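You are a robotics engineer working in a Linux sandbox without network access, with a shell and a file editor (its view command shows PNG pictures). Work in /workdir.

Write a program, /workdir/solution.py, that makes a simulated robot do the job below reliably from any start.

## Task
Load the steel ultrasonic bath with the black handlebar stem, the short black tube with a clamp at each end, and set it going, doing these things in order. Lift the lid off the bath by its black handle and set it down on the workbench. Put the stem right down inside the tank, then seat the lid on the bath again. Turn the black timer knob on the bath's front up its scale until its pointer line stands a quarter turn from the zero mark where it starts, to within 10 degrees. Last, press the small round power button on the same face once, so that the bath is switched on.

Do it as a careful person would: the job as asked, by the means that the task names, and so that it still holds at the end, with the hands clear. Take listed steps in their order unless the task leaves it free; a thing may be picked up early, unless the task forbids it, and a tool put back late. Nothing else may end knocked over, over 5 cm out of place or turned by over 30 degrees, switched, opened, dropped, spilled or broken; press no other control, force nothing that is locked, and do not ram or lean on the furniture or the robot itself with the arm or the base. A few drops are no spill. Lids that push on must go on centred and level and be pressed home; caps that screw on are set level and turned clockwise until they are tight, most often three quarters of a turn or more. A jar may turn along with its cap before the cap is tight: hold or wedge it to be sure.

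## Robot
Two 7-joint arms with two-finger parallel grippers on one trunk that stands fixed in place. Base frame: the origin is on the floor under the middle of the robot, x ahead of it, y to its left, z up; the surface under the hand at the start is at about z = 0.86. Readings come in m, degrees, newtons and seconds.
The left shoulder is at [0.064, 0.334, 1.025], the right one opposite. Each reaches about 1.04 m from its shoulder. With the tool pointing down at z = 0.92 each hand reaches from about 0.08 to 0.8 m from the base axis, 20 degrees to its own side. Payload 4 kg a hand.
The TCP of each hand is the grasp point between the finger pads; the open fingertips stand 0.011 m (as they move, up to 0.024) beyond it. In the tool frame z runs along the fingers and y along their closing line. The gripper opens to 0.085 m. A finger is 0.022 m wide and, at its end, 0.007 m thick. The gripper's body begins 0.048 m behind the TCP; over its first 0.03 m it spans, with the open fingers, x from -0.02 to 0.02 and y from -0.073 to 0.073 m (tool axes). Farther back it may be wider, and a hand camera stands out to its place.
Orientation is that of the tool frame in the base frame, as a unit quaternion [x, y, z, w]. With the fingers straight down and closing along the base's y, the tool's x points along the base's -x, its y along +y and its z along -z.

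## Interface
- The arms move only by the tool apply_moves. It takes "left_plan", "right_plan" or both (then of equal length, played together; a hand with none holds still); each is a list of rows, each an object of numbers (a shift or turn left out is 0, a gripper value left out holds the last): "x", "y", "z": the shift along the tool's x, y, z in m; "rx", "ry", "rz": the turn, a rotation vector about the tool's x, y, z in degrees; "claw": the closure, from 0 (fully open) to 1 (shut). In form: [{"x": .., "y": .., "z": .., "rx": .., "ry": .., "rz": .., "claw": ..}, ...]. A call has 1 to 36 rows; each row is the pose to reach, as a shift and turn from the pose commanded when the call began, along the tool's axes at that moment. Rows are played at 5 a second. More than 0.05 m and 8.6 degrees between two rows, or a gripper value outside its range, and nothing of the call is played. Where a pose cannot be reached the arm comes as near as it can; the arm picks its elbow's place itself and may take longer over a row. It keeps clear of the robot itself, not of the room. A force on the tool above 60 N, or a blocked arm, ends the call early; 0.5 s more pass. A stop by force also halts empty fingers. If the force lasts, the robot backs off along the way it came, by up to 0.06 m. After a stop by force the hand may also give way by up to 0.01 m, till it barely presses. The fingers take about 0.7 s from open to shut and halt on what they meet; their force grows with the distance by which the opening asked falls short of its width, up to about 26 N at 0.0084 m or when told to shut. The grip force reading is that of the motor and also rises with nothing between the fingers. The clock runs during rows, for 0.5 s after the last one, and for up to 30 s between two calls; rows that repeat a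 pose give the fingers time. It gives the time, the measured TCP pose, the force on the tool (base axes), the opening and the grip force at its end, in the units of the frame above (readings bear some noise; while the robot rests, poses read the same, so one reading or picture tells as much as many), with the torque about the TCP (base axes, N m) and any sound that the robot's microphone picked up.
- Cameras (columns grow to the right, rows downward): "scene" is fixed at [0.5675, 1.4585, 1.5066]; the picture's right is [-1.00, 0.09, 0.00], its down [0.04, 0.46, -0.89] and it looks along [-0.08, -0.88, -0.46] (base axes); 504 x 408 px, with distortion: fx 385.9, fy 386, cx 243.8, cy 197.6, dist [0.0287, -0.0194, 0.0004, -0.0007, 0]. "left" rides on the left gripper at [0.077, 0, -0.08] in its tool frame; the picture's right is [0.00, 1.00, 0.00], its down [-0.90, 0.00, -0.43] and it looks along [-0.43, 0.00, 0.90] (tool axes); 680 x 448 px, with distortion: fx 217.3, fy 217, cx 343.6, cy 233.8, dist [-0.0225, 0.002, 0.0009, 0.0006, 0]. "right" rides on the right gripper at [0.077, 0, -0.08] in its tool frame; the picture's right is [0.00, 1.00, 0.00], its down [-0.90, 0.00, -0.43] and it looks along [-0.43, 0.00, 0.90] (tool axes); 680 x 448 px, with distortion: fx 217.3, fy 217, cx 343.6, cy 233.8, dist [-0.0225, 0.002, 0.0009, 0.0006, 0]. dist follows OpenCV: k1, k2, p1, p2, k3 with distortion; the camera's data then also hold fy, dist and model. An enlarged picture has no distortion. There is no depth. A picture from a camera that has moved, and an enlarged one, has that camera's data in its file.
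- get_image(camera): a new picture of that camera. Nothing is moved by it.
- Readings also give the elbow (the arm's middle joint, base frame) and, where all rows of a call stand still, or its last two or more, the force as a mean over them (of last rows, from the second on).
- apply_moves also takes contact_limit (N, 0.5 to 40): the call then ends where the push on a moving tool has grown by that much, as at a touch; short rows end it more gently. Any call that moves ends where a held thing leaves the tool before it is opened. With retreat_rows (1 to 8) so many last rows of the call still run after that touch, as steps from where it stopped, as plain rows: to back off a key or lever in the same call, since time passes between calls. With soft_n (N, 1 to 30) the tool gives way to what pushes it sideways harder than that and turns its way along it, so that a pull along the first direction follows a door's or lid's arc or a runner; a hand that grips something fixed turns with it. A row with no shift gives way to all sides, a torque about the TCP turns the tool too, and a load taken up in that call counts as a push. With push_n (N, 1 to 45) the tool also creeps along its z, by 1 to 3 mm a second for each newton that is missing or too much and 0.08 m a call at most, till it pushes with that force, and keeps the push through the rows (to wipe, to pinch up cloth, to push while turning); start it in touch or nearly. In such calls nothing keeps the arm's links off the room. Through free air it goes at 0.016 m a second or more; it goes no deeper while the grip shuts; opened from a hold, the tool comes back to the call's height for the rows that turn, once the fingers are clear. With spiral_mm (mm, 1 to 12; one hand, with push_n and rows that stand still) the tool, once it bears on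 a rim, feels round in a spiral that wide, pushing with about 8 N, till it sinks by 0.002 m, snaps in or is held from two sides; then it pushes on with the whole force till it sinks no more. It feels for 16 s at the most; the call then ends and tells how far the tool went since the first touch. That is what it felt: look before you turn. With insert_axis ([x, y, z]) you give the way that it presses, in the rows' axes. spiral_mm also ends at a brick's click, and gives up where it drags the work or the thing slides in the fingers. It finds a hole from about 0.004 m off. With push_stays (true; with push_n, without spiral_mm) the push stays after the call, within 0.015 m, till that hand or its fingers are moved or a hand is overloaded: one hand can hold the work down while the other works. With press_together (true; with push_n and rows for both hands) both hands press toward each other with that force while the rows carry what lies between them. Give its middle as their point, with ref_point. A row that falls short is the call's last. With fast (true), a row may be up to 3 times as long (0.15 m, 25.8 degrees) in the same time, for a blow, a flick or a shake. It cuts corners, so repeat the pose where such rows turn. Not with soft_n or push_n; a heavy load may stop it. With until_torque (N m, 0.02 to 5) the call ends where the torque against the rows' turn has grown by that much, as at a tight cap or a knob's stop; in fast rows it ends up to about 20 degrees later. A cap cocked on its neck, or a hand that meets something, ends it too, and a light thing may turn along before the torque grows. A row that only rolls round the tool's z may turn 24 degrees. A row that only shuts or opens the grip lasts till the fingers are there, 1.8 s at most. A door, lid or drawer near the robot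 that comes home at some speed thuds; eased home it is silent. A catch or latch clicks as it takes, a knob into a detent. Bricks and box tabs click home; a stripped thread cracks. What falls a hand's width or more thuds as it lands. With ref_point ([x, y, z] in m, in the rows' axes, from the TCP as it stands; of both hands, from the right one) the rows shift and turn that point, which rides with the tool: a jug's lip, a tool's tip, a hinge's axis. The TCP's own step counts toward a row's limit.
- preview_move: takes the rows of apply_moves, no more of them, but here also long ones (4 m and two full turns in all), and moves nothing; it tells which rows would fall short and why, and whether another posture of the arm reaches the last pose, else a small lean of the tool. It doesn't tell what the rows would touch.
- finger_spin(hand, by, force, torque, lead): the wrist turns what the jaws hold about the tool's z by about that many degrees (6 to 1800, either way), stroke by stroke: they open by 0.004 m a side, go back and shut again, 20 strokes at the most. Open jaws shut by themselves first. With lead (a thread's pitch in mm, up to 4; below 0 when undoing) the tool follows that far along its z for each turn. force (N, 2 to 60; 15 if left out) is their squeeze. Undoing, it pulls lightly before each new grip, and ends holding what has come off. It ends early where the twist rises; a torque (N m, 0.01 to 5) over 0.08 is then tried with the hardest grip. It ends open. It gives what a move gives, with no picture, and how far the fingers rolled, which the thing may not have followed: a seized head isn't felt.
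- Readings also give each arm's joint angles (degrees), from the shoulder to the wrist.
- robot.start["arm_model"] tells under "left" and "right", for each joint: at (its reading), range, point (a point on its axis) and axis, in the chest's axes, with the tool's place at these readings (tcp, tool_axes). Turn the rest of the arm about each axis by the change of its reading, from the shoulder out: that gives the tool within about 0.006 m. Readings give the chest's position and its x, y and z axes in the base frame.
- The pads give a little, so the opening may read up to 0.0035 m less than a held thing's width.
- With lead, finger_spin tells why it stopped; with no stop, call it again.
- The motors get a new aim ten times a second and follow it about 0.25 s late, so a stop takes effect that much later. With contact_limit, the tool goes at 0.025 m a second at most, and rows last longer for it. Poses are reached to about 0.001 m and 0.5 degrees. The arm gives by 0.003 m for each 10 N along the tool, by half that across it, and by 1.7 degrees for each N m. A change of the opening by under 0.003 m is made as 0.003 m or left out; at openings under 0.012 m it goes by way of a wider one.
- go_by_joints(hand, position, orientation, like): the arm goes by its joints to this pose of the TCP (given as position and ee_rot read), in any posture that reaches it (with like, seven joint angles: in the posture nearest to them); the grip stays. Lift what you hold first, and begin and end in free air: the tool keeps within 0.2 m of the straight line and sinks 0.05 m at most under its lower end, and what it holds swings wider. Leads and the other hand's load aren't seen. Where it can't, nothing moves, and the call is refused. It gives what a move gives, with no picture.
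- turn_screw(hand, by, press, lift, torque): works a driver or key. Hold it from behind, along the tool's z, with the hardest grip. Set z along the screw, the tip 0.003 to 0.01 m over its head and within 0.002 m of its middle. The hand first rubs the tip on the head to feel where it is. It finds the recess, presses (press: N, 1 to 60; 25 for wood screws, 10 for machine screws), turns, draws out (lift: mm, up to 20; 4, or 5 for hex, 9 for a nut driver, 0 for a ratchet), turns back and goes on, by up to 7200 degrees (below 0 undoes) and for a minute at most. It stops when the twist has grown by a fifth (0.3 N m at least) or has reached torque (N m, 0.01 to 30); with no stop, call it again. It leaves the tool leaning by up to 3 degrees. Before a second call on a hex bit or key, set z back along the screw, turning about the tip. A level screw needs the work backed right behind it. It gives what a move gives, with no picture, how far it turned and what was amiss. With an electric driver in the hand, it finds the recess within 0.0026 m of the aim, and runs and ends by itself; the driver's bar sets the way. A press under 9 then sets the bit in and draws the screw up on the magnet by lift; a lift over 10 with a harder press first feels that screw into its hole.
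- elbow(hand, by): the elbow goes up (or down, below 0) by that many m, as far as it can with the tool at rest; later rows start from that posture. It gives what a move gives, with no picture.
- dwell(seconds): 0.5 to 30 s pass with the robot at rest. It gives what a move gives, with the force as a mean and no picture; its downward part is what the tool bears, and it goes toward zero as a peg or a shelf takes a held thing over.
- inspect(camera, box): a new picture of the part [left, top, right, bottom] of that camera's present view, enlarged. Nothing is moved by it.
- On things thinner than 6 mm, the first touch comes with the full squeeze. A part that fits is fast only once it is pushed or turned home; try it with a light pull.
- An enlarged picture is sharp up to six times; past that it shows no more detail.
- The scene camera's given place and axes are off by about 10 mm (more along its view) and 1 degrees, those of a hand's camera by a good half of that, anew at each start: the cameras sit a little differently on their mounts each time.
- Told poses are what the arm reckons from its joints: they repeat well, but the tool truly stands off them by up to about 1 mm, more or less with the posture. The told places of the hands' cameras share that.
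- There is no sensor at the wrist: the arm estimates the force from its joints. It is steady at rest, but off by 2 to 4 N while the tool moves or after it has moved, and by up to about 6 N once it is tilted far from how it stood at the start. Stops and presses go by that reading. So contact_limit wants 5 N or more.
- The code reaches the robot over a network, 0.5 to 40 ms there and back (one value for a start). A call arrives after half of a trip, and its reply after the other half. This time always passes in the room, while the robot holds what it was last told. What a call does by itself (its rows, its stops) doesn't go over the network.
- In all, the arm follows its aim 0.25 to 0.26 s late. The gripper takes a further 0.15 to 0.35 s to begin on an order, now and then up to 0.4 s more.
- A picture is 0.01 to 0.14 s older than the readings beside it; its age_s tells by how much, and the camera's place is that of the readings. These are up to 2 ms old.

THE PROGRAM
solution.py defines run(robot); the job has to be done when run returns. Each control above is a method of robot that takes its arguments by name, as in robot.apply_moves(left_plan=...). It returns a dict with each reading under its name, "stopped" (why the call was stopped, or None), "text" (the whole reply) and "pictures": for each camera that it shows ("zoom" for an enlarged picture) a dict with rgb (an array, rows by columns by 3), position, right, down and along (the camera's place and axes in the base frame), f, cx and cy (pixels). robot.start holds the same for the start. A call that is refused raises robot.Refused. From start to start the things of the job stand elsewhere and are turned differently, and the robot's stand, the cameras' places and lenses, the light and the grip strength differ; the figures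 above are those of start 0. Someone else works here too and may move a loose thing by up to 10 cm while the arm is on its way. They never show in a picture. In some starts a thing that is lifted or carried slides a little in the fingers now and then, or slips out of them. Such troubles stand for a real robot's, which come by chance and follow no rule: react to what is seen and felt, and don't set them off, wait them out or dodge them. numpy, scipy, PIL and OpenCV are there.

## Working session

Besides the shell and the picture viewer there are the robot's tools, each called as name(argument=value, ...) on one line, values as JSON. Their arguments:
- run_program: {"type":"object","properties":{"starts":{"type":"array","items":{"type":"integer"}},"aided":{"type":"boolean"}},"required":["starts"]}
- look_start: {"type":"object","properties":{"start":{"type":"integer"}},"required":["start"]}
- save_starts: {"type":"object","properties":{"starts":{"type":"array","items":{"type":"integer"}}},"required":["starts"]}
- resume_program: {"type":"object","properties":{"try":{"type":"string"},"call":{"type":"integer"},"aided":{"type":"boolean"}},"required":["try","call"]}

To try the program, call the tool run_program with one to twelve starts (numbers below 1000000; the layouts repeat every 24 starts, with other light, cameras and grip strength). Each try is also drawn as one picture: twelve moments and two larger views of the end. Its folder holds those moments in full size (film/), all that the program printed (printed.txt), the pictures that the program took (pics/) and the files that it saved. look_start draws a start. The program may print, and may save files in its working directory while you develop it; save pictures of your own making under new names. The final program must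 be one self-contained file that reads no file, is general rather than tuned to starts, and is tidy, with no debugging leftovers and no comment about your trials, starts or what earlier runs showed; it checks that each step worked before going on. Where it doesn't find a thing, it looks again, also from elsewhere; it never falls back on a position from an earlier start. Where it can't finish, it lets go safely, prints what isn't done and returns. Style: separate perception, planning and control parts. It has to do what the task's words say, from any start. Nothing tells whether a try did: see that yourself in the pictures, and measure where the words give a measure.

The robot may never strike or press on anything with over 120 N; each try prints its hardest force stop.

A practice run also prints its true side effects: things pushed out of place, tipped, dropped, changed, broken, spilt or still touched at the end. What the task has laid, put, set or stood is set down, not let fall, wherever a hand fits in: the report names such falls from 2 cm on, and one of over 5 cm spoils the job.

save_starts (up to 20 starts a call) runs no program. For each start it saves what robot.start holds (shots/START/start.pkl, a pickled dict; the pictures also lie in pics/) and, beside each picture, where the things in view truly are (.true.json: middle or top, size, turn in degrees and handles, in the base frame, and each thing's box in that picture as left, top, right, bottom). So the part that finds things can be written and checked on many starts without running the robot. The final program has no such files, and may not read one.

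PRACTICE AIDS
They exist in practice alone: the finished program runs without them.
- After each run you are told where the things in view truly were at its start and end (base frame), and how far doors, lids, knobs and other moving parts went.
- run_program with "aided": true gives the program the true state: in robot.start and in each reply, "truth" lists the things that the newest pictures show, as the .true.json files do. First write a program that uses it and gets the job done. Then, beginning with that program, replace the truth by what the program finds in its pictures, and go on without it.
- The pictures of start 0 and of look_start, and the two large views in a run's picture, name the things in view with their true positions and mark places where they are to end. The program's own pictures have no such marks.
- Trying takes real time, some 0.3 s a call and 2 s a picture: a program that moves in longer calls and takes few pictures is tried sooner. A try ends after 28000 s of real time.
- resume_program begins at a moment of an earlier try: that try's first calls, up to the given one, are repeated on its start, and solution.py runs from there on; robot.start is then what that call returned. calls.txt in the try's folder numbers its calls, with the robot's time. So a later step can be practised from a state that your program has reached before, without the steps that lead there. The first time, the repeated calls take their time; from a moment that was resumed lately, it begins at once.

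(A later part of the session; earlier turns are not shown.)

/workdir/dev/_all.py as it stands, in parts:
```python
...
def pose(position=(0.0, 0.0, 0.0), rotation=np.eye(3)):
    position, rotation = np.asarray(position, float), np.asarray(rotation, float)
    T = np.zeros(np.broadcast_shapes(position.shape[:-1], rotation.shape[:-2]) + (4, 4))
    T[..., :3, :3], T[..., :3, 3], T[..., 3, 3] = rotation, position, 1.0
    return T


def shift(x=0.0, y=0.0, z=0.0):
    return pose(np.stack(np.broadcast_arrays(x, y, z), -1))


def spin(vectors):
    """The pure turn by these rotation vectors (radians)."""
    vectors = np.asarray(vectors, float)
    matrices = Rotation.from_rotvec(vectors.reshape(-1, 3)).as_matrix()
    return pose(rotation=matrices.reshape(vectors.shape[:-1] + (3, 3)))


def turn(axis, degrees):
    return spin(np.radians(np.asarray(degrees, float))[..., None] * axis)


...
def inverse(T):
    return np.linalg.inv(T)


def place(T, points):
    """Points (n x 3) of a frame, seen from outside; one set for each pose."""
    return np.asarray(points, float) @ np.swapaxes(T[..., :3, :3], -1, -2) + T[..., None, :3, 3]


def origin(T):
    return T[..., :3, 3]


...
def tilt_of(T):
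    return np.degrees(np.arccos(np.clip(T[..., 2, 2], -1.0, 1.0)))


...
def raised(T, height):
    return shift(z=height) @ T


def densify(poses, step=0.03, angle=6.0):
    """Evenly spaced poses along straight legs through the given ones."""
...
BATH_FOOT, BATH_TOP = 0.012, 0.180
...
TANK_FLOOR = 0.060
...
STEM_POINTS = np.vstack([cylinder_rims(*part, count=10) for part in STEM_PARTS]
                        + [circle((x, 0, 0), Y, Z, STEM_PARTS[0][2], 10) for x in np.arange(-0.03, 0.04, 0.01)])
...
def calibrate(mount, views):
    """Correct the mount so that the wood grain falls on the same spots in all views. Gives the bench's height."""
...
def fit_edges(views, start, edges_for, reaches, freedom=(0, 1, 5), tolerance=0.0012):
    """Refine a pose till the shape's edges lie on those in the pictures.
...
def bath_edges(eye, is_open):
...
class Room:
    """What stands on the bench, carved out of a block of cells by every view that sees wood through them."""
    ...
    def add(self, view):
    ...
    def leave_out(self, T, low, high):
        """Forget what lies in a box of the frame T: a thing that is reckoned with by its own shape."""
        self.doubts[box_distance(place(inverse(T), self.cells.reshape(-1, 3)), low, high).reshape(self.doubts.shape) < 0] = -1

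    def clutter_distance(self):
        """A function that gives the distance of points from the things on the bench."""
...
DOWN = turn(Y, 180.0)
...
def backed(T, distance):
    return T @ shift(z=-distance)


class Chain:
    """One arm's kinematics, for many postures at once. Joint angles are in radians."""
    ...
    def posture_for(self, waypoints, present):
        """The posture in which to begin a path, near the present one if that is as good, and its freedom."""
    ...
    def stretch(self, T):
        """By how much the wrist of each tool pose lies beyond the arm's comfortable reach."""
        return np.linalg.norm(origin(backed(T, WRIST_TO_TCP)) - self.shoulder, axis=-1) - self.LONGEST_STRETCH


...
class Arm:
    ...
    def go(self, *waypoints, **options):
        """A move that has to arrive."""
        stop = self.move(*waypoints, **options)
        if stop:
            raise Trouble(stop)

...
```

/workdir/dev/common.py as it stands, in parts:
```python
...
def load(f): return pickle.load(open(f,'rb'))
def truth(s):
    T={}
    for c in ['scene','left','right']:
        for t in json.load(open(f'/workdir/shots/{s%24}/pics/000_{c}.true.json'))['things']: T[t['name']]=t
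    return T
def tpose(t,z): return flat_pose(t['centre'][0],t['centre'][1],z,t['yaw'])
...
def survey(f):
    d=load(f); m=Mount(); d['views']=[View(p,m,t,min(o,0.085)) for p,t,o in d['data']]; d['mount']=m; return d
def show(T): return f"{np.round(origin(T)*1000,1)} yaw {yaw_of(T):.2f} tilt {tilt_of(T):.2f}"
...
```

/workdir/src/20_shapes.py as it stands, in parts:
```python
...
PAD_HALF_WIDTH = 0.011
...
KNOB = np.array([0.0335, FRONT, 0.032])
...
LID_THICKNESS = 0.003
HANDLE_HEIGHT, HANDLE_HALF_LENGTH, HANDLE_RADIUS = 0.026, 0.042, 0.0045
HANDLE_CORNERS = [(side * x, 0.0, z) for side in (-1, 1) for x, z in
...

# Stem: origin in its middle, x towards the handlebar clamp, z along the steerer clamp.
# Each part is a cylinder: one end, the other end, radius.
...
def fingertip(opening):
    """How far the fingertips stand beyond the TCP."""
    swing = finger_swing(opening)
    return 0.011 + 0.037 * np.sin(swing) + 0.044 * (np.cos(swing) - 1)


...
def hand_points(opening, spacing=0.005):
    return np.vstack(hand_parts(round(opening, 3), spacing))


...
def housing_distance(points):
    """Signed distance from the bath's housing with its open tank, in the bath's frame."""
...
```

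View /workdir/view/t.png

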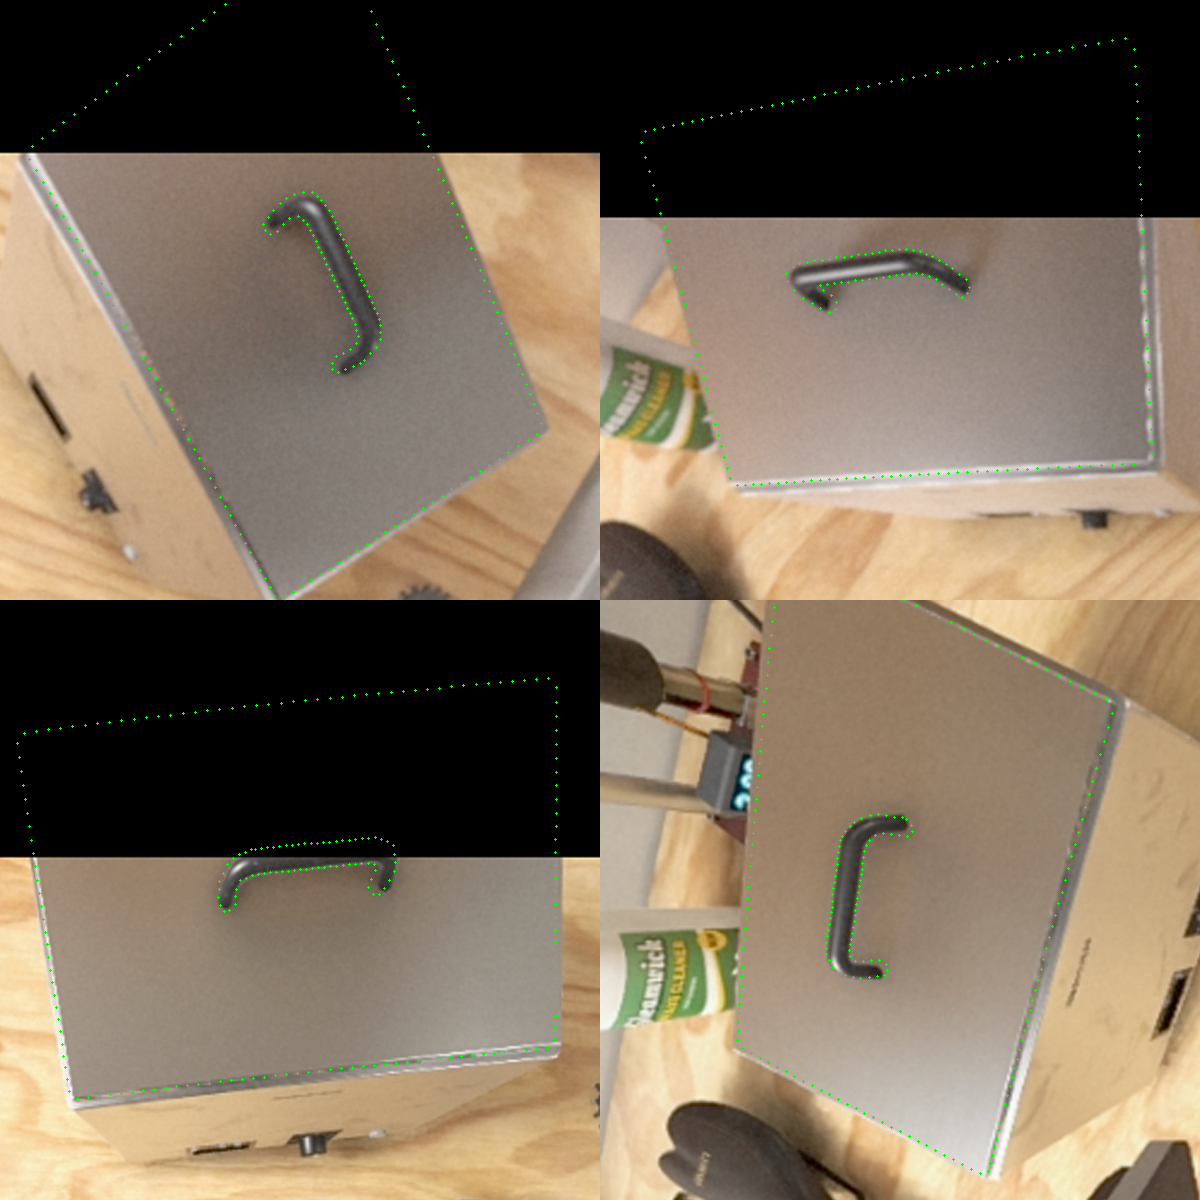

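```bash
cd /workdir && python3 - <<'E'
s=open('src/20_shapes.py').read()
a=s.index('HANDLE_HEIGHT, HANDLE_HALF'); b=s.index('# Stem: origin')
s=s[:a]+'''HANDLE_HEIGHT, HANDLE_HALF_LENGTH, HANDLE_RADIUS = 0.026, 0.0375, 0.0042
HANDLE_CORNERS = [(side * x, 0.0, z) for side in (-1, 1) for x, z in (
    (HANDLE_HALF_LENGTH, 0.005), (HANDLE_HALF_LENGTH, 0.015), (0.0343, 0.0228), (0.0265, HANDLE_HEIGHT))[::-side]]
HANDLE_PARTS = tuple((a, b, HANDLE_RADIUS) for a, b in zip(HANDLE_CORNERS[:-1], HANDLE_CORNERS[1:]))

'''+s[b:]
open('src/20_shapes.py','w').write(s)
E
cat > dev/t13.py <<'E'
from common import *
def knob_grip(slope,flip,opening=0.022):
    R=turn(X,-90-slope)@turn(Z,90+flip)
    tip=np.array([(x,0,fingertip(opening)) for x in (-PAD_HALF_WIDTH,PAD_HALF_WIDTH)]); P=place(R,tip); c=P[np.argmax(P[:,1])]
    return pose(np.array([0,-0.003,0])-c)@R
for s in (0,6):
    d=survey(f'/workdir/runs/009_start{s}/survey.pkl'); V=d['views'][:7]; z=calibrate(d['mount'],V)
    b=fit_edges(V,d['rough'],lambda e:bath_edges(e,False),(0.015,0.008,0.004,0.002)).pose
    y=origin(b)[1]; R=Room(z,(0.12,y-0.45),(1.0,y+0.7))
    for v in V: R.add(v)
    R.leave_out(b,(-0.16,-0.118,-1),(0.16,0.118,1)); f=R.clutter_distance()
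    H=hand_points(0.036); az=np.arange(-50,51,10.)
    ch=Chain(d['start']['arm_model'][d['side']],pose(d['start']['chest position'],np.transpose(d['start']['chest axes'])))
    print('az',az)
    for flip,slopes in ((0,(35,45,55,62)),(180,(35,45,55,62))):
        for sl in slopes:
            G=knob_grip(sl,flip); T=b@pose(KNOB)@turn(Y,az)@G; P=place(T,H)
            back=H[:,2]<-0.03
            print(flip,sl,'camz',round(T[5,2,0],2),'clutter',np.round(f(P).min(1)*1000).astype(int),'bench',np.round((P[...,2].min(1)-z)*1000).astype(int)[5:],'face',round(housing_distance(place(inverse(b),P[5][back])).min()*1000),
              'free',[round(ch.posture_for(T[a:c],np.radians([14,-8,0,82,4,95,0]))[1]) for a,c in ((1,10),(1,6),(5,10))])
E
python3 dev/t13.py
```

```text
az [-50. -40. -30. -20. -10.   0.  10.  20.  30.  40.  50.]
0 35 camz -0.82 clutter [ 49  48  44  38  31  26  22  11 -10 -27 -41] bench [13 10  7  4  2 -1] face 43 free [16, 26, 16]
0 45 camz -0.71 clutter [ 52  70  65  53  42  32  21   6 -17 -35 -39] bench [17 13  9  6  4  3] face 36 free [16, 29, 16]
0 55 camz -0.57 clutter [ 45  56  71  69  53  38  21  -5 -21 -25 -31] bench [20 16 12  9  7  5] face 28 free [20, 25, 20]
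0 62 camz -0.47 clutter [ 18  22  45  78  59  41  22  -5 -21 -31 -34] bench [23 18 14 11  8  6] face 14 free [23, 26, 24]
180 35 camz 0.82 clutter [ 54  77  69  61  56  48  30  13 -10 -27 -41] bench [14 10  7  4  2 -1] face 43 free [16, 31, 14]
180 45 camz 0.71 clutter [ 52  71  69  74  66  55  32  11 -17 -35 -39] bench [17 13  9  6  4  3] face 25 free [14, 38, 15]
180 55 camz 0.57 clutter [ 45  45  44  63  80  69  49  28  -9 -19 -31] bench [20 16 12  9  7  5] face 2 free [19, 36, 20]
180 62 camz 0.47 clutter [ 18  22  38  63  86  74  58  45  19   4 -12] bench [23 18 14 11  8  6] face -14 free [24, 30, 24]
az [-50. -40. -30. -20. -10.   0.  10.  20.  30.  40.  50.]
0 35 camz -0.82 clutter [-46 -46 -45 -44 -36 -31 -27 -22 -14 -12 -20] bench [13 10  7  4  2  0] face 43 free [12, 12, 22]
0 45 camz -0.71 clutter [-46 -46 -46 -43 -35 -26 -16  -5  -9 -11 -20] bench [17 13  9  7  4  3] face 36 free [18, 18, 29]
0 55 camz -0.57 clutter [-43 -44 -44 -44 -35 -21  -6  13  -5 -12 -15] bench [20 16 12  9  7  5] face 28 free [26, 26, 31]
0 62 camz -0.47 clutter [-39 -40 -39 -37 -33 -16  10  27  10  -9 -12] bench [23 18 15 11  8  7] face 14 free [32, 33, 25]
180 35 camz 0.82 clutter [-45 -42 -40 -39 -26 -14  -8   0  -8 -11 -20] bench [15 10  7  4  2  0] face 43 free [12, 12, 22]
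180 45 camz 0.71 clutter [-39 -37 -38 -34 -20  -9  14   6  -9 -11 -20] bench [17 13  9  7  4  3] face 25 free [18, 18, 27]
180 55 camz 0.57 clutter [-25 -26 -25 -20 -10   7  21  26  -5 -12 -11] bench [20 16 12  9  7  5] face 2 free [26, 26, 37]
180 62 camz 0.47 clutter [-17 -17 -16 -13  -9  12  26  40  10  -9 -11] bench [23 18 15 11  8  7] face -14 free [31, 33, 45]
```

```bash
cd /workdir && cat > src/65_plan.py <<'E'
# =============================================================================
# Planning: ways of the hand
# =============================================================================

TRAVEL_HEIGHT = 0.33  # over the bench
HANDLE_OPENING, STEM_OPENING, STEM_RELEASE, KNOB_OPENING = 0.024, 0.056, 0.039, 0.036


def settle(misses, start):
    """The values near the start for which the misses are least."""
    return least_squares(misses, start, x_scale=0.01, diff_step=None, max_nfev=40).x


def shortfall(distances, wanted):
    return np.maximum(wanted - distances, 0)


def ring_grip(pitch, flip):
    """The tool in the stem's frame, gripping the steerer clamp and pointing towards the other end."""
    return backed(shift(x=-0.049) @ turn(Y, -pitch) @ DOWN @ turn(Z, flip), 0.009)


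def tank_misses(bath, chain, stem, grip, hand_margin, stem_margin):
    """How far a held stem, given in the bath's frame, is from keeping clear of the tank and within reach."""
    hand = hand_points(STEM_RELEASE, 0.008)
    lifted = np.maximum(place(stem, STEM_POINTS), (-1, -1, TANK_FLOOR + 0.03))
    return np.r_[shortfall(housing_distance(place(stem @ grip, hand[hand[:, 2] > -0.18])), hand_margin),
                 shortfall(housing_distance(lifted), stem_margin),
                 4 * shortfall(-chain.stretch(bath @ stem @ grip), 0.004)]


def lowest_in_tank(bath, chain, grip, direction):
    """The stem in the bath's frame, one end on the tank's floor and the held end as deep as the hand can go."""
    def stem_at(values):
        x, y, yaw, slant, roll = values
        T = shift(x, y) @ spin(10 * roll * X) @ turn(Z, direction) @ spin(10 * yaw * Z) @ spin(10 * slant * Y)
        return raised(T, TANK_FLOOR - place(T, STEM_POINTS)[:, 2].min())

    def misses(values):
        T = stem_at(values)
        return np.r_[tank_misses(bath, chain, T, grip, 0.006, 0.009), 0.08 * (T[2, 3] - TANK_FLOOR), 0.03 * values]

    return stem_at(settle(misses, np.array([0, 0, 0, 0.07, 0.02])))


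def way_into_tank(bath, chain, grip, direction):
    """Tool poses from over the bath down to where the stem is let go, and their least clearance."""
    stems = [lowest_in_tank(bath, chain, grip, direction)]
    while place(stems[-1], STEM_POINTS)[:, 2].min() < BATH_TOP + 0.025:
        above = raised(stems[-1], 0.015)
        margin = min(0.006 + 0.002 * len(stems), 0.016)

        def stem_at(values):
            return pose(origin(above) + (*values[:2], 0)) @ spin(10 * values[2:]) @ pose(rotation=above[:3, :3])

        stems.append(stem_at(settle(lambda values: np.r_[
            tank_misses(bath, chain, stem_at(values), grip, margin, margin + 0.003), 0.3 * values], np.zeros(5))))
    dense = densify(stems, 0.004, 2.0)
    clearance = 0.01 - max(tank_misses(bath, chain, T, grip, 0.01, 0.01)[:-1].max() for T in dense)
    return bath @ np.array(stems[::-1]) @ grip, clearance


E
cat > dev/t14.py <<'E'
from common import *
for s in (0,1,13,19,6):
    d=load(f'/workdir/shots/{s}/start.pkl'); side='left' if s==6 else 'right'
    ch=Chain(d['arm_model'][side],pose(d['chest position'],np.transpose(d['chest axes'])))
    b=tpose(truth(s)['ultrasonic bath'],0.86); print(s,show(b))
    for flip in (0,180):
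      for pitch in (-15,0,15,30,45):
        out=[]
        for dr in (0,180):
            t=time.time(); G=ring_grip(pitch,flip); W,c=way_into_tank(b,ch,G,dr); S=inverse(b)@W[-1]@inverse(G)
            fr=ch.posture_for(W,np.radians([14,-8,0,82,4,95,0]))[1]
            out.append(f"drop {1000*(S[2,3]-0.081):3.0f} clr {c*1000:4.1f} lean {180-tilt_of(W[-1]):3.0f}/{180-tilt_of(W[0]):3.0f} st {ch.stretch(W).max()*1000:4.0f} y {S[1,3]*1000:3.0f} free {fr:3.0f} t{time.time()-t:.1f}")
        print('  ',flip,pitch,' | '.join(out))
E
python3 dev/t14.py
```

```text
0 [ 752. -279.  860.] yaw -123.00 tilt 0.00
   0 -15 drop  46 clr  5.5 lean  64/ 64 st  -15 y  -1 free  28 t0.4 | drop  35 clr -0.7 lean  47/ 51 st   -4 y   1 free  19 t0.5
   0 0 drop  38 clr  5.7 lean  36/ 40 st   -4 y  -4 free  22 t0.3 | drop  44 clr  5.3 lean  45/ 48 st   -4 y   7 free  19 t0.5
   0 15 drop  34 clr  5.6 lean  16/ 27 st   -4 y   4 free  22 t0.4 | drop  43 clr  6.0 lean  28/ 32 st   -4 y   6 free  19 t0.4
   0 30 drop  36 clr  5.9 lean  12/ 24 st   -4 y  17 free  23 t0.4 | drop  31 clr  5.6 lean   3/ 12 st   -4 y  -4 free  16 t0.4
   0 45 drop  42 clr  5.9 lean  15/ 24 st   -4 y  17 free  23 t0.4 | drop  33 clr  5.8 lean  15/ 20 st   -4 y  -8 free  18 t0.3
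   180 -15 drop  32 clr -0.9 lean  43/ 45 st   -4 y   7 free  22 t0.3 | drop  34 clr -4.5 lean  46/ 36 st   -3 y   9 free  19 t0.4
   180 0 drop  38 clr  5.7 lean  36/ 40 st   -4 y  -4 free  22 t0.3 | drop  30 clr  1.3 lean  27/ 32 st   -4 y  -4 free  18 t0.4
   180 15 drop  34 clr  5.6 lean  16/ 27 st   -4 y   4 free  23 t0.4 | drop  37 clr  5.2 lean  22/ 27 st   -4 y  14 free  18 t0.4
   180 30 drop  36 clr  5.9 lean  12/ 24 st   -4 y  17 free  23 t0.6 | drop  31 clr  5.6 lean   3/ 12 st   -4 y  -4 free  16 t0.5
   180 45 drop  42 clr  5.9 lean  15/ 24 st   -4 y  17 free  23 t0.7 | drop  33 clr  5.8 lean  15/ 20 st   -4 y  -8 free  18 t0.6
1 [ 866. -255.  860.] yaw -110.00 tilt 0.00
   0 -15 drop  46 clr  5.3 lean  63/ 64 st   -4 y   5 free  22 t0.3 | drop  39 clr -12.0 lean  52/ 60 st   -3 y   3 free  21 t0.6
   0 0 drop  45 clr  5.9 lean  46/ 52 st   -4 y  11 free  22 t0.6 | drop  44 clr  2.5 lean  45/ 55 st   -4 y   3 free  23 t0.4
   0 15 drop  44 clr  5.8 lean  31/ 43 st   -4 y   4 free  23 t0.4 | drop  46 clr  5.9 lean  35/ 44 st   -4 y   3 free  23 t0.3
   0 30 drop  50 clr  6.5 lean  31/ 41 st   -4 y  18 free  23 t0.4 | drop  50 clr  6.2 lean  33/ 42 st   -4 y  12 free  23 t0.3
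   0 45 drop  53 clr  5.9 lean  29/ 40 st   -4 y   6 free  23 t0.3 | drop  50 clr  4.9 lean  28/ 37 st   -4 y  17 free  23 t0.3
   180 -15 drop  32 clr -2.9 lean  45/ 54 st   -4 y  -2 free  22 t0.3 | drop  40 clr -13.1 lean  55/ 49 st   -3 y  11 free  20 t0.3
   180 0 drop  42 clr  5.4 lean  41/ 49 st   -4 y   9 free  23 t0.3 | drop  37 clr -9.8 lean  37/ 46 st   -4 y   2 free  23 t0.3
   180 15 drop  44 clr  5.8 lean  31/ 43 st   -4 y   4 free  23 t0.4 | drop  46 clr  5.9 lean  36/ 46 st   -4 y  -0 free  23 t0.3
   180 30 drop  50 clr  6.5 lean  31/ 41 st   -4 y  18 free  23 t0.4 | drop  47 clr  5.9 lean  30/ 40 st   -4 y  14 free  23 t0.3
   180 45 drop  53 clr  5.9 lean  29/ 40 st   -4 y   6 free  23 t0.3 | drop  50 clr  4.9 lean  28/ 37 st   -4 y  17 free  23 t0.3
13 [ 845. -334.  860.] yaw -105.00 tilt 0.00
   0 -15 drop  46 clr  5.3 lean  63/ 65 st   -4 y   5 free  22 t0.3 | drop  38 clr -3.5 lean  51/ 56 st   -4 y   3 free  22 t0.3
   0 0 drop  39 clr  5.7 lean  38/ 46 st   -4 y   5 free  23 t0.3 | drop  42 clr  4.9 lean  41/ 50 st   -4 y   2 free  23 t0.3
   0 15 drop  44 clr  5.7 lean  33/ 42 st   -4 y  20 free  23 t0.3 | drop  43 clr  5.5 lean  31/ 40 st   -4 y   9 free  23 t0.3
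   0 30 drop  49 clr  6.3 lean  29/ 39 st   -4 y  17 free  23 t0.4 | drop  48 clr  5.9 lean  30/ 39 st   -4 y  17 free  23 t0.3
   0 45 drop  51 clr  6.3 lean  25/ 35 st   -4 y  16 free  23 t0.4 | drop  48 clr  6.0 lean  24/ 33 st   -4 y  18 free  23 t0.4
   180 -15 drop  43 clr -12.9 lean  57/ 58 st   -3 y   5 free  19 t0.4 | drop  39 clr -6.6 lean  52/ 45 st   -3 y  12 free  21 t0.4
   180 0 drop  42 clr  5.5 lean  41/ 48 st   -4 y   7 free  22 t0.3 | drop  35 clr -4.0 lean  34/ 42 st   -4 y   9 free  23 t0.4
   180 15 drop  42 clr  5.8 lean  29/ 40 st   -4 y  14 free  23 t0.3 | drop  41 clr  5.7 lean  29/ 38 st   -4 y   5 free  23 t0.3
   180 30 drop  49 clr  6.3 lean  29/ 39 st   -4 y  17 free  23 t0.4 | drop  48 clr  5.9 lean  30/ 39 st   -4 y  17 free  23 t0.3
   180 45 drop  51 clr  6.3 lean  25/ 35 st   -4 y  16 free  23 t0.4 | drop  48 clr  6.0 lean  24/ 33 st   -4 y  18 free  23 t0.4
19 [ 668. -297.  860.] yaw -92.00 tilt 0.00
   0 -15 drop  46 clr  5.5 lean  64/ 64 st   -4 y  -1 free   6 t0.3 | drop  45 clr  5.1 lean  61/ 61 st   -4 y   9 free   6 t0.5
   0 0 drop  38 clr  5.7 lean  36/ 36 st   -4 y  -4 free   6 t0.4 | drop  38 clr  5.5 lean  36/ 34 st   -4 y  -4 free   5 t0.4
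   0 15 drop  33 clr  5.7 lean  16/ 16 st   -4 y  -1 free   9 t0.3 | drop  33 clr  5.7 lean  16/ 15 st   -4 y  -1 free   7 t0.4
   0 30 drop  31 clr  5.8 lean   3/  6 st   -4 y  -4 free   8 t0.3 | drop  31 clr  5.8 lean   3/  5 st   -4 y  -4 free   7 t0.4
   0 45 drop  33 clr  5.8 lean  15/ 16 st   -4 y  -8 free   8 t0.4 | drop  33 clr  5.8 lean  15/ 16 st   -4 y  -8 free   7 t0.3
   180 -15 drop  32 clr -0.9 lean  43/ 45 st   -4 y   7 free   9 t0.3 | drop  32 clr -0.9 lean  43/ 44 st   -4 y   7 free   6 t0.4
   180 0 drop  38 clr  5.7 lean  36/ 36 st   -4 y  -4 free   6 t0.4 | drop  38 clr  5.5 lean  36/ 34 st   -4 y  -4 free   5 t0.4
   180 15 drop  33 clr  5.7 lean  16/ 16 st   -4 y  -1 free   8 t0.4 | drop  33 clr  5.7 lean  16/ 15 st   -4 y  -1 free   7 t0.4
   180 30 drop  31 clr  5.8 lean   3/  6 st   -4 y  -4 free   8 t0.3 | drop  31 clr  5.8 lean   3/  5 st   -4 y  -4 free   7 t0.3
   180 45 drop  33 clr  5.8 lean  15/ 16 st   -4 y  -8 free   8 t0.4 | drop  33 clr  5.8 lean  15/ 16 st   -4 y  -8 free   7 t0.3
6 [740. 293. 860.] yaw -80.00 tilt 0.00
   0 -15 drop  46 clr  5.3 lean  63/ 64 st   -4 y   5 free  18 t0.4 | drop  46 clr  5.1 lean  63/ 64 st   -4 y  10 free  15 t0.6
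   0 0 drop  38 clr  5.7 lean  36/ 39 st   -4 y   4 free  21 t0.4 | drop  40 clr  5.4 lean  39/ 42 st   -4 y   1 free  21 t0.4
   0 15 drop  34 clr  5.4 lean  16/ 22 st   -4 y   5 free  19 t0.4 | drop  33 clr  5.6 lean  16/ 23 st   -4 y   3 free  22 t0.4
   0 30 drop  31 clr  5.8 lean   3/ 15 st   -4 y   4 free  19 t0.4 | drop  35 clr  6.2 lean   7/ 19 st   -4 y  11 free  22 t0.4
   0 45 drop  33 clr  5.8 lean  15/ 21 st   -4 y  -2 free  18 t0.4 | drop  40 clr  5.9 lean  12/ 22 st   -4 y   8 free  22 t0.5
   180 -15 drop  35 clr -0.6 lean  47/ 50 st   -4 y  -6 free  21 t0.4 | drop  32 clr -1.4 lean  44/ 47 st   -4 y  10 free  21 t0.5
   180 0 drop  38 clr  5.7 lean  36/ 39 st   -4 y   4 free  22 t0.4 | drop  40 clr  5.4 lean  39/ 42 st   -4 y   1 free  21 t0.4
   180 15 drop  34 clr  5.4 lean  16/ 22 st   -4 y   5 free  19 t0.4 | drop  33 clr  5.6 lean  16/ 23 st   -4 y   3 free  21 t0.4
   180 30 drop  31 clr  5.8 lean   3/ 15 st   -4 y   4 free  19 t0.4 | drop  35 clr  6.2 lean   7/ 19 st   -4 y  11 free  22 t0.4
   180 45 drop  33 clr  5.8 lean  15/ 21 st   -4 y  -2 free  19 t0.3 | drop  40 clr  5.9 lean  12/ 22 st   -4 y   8 free  22 t0.4
```

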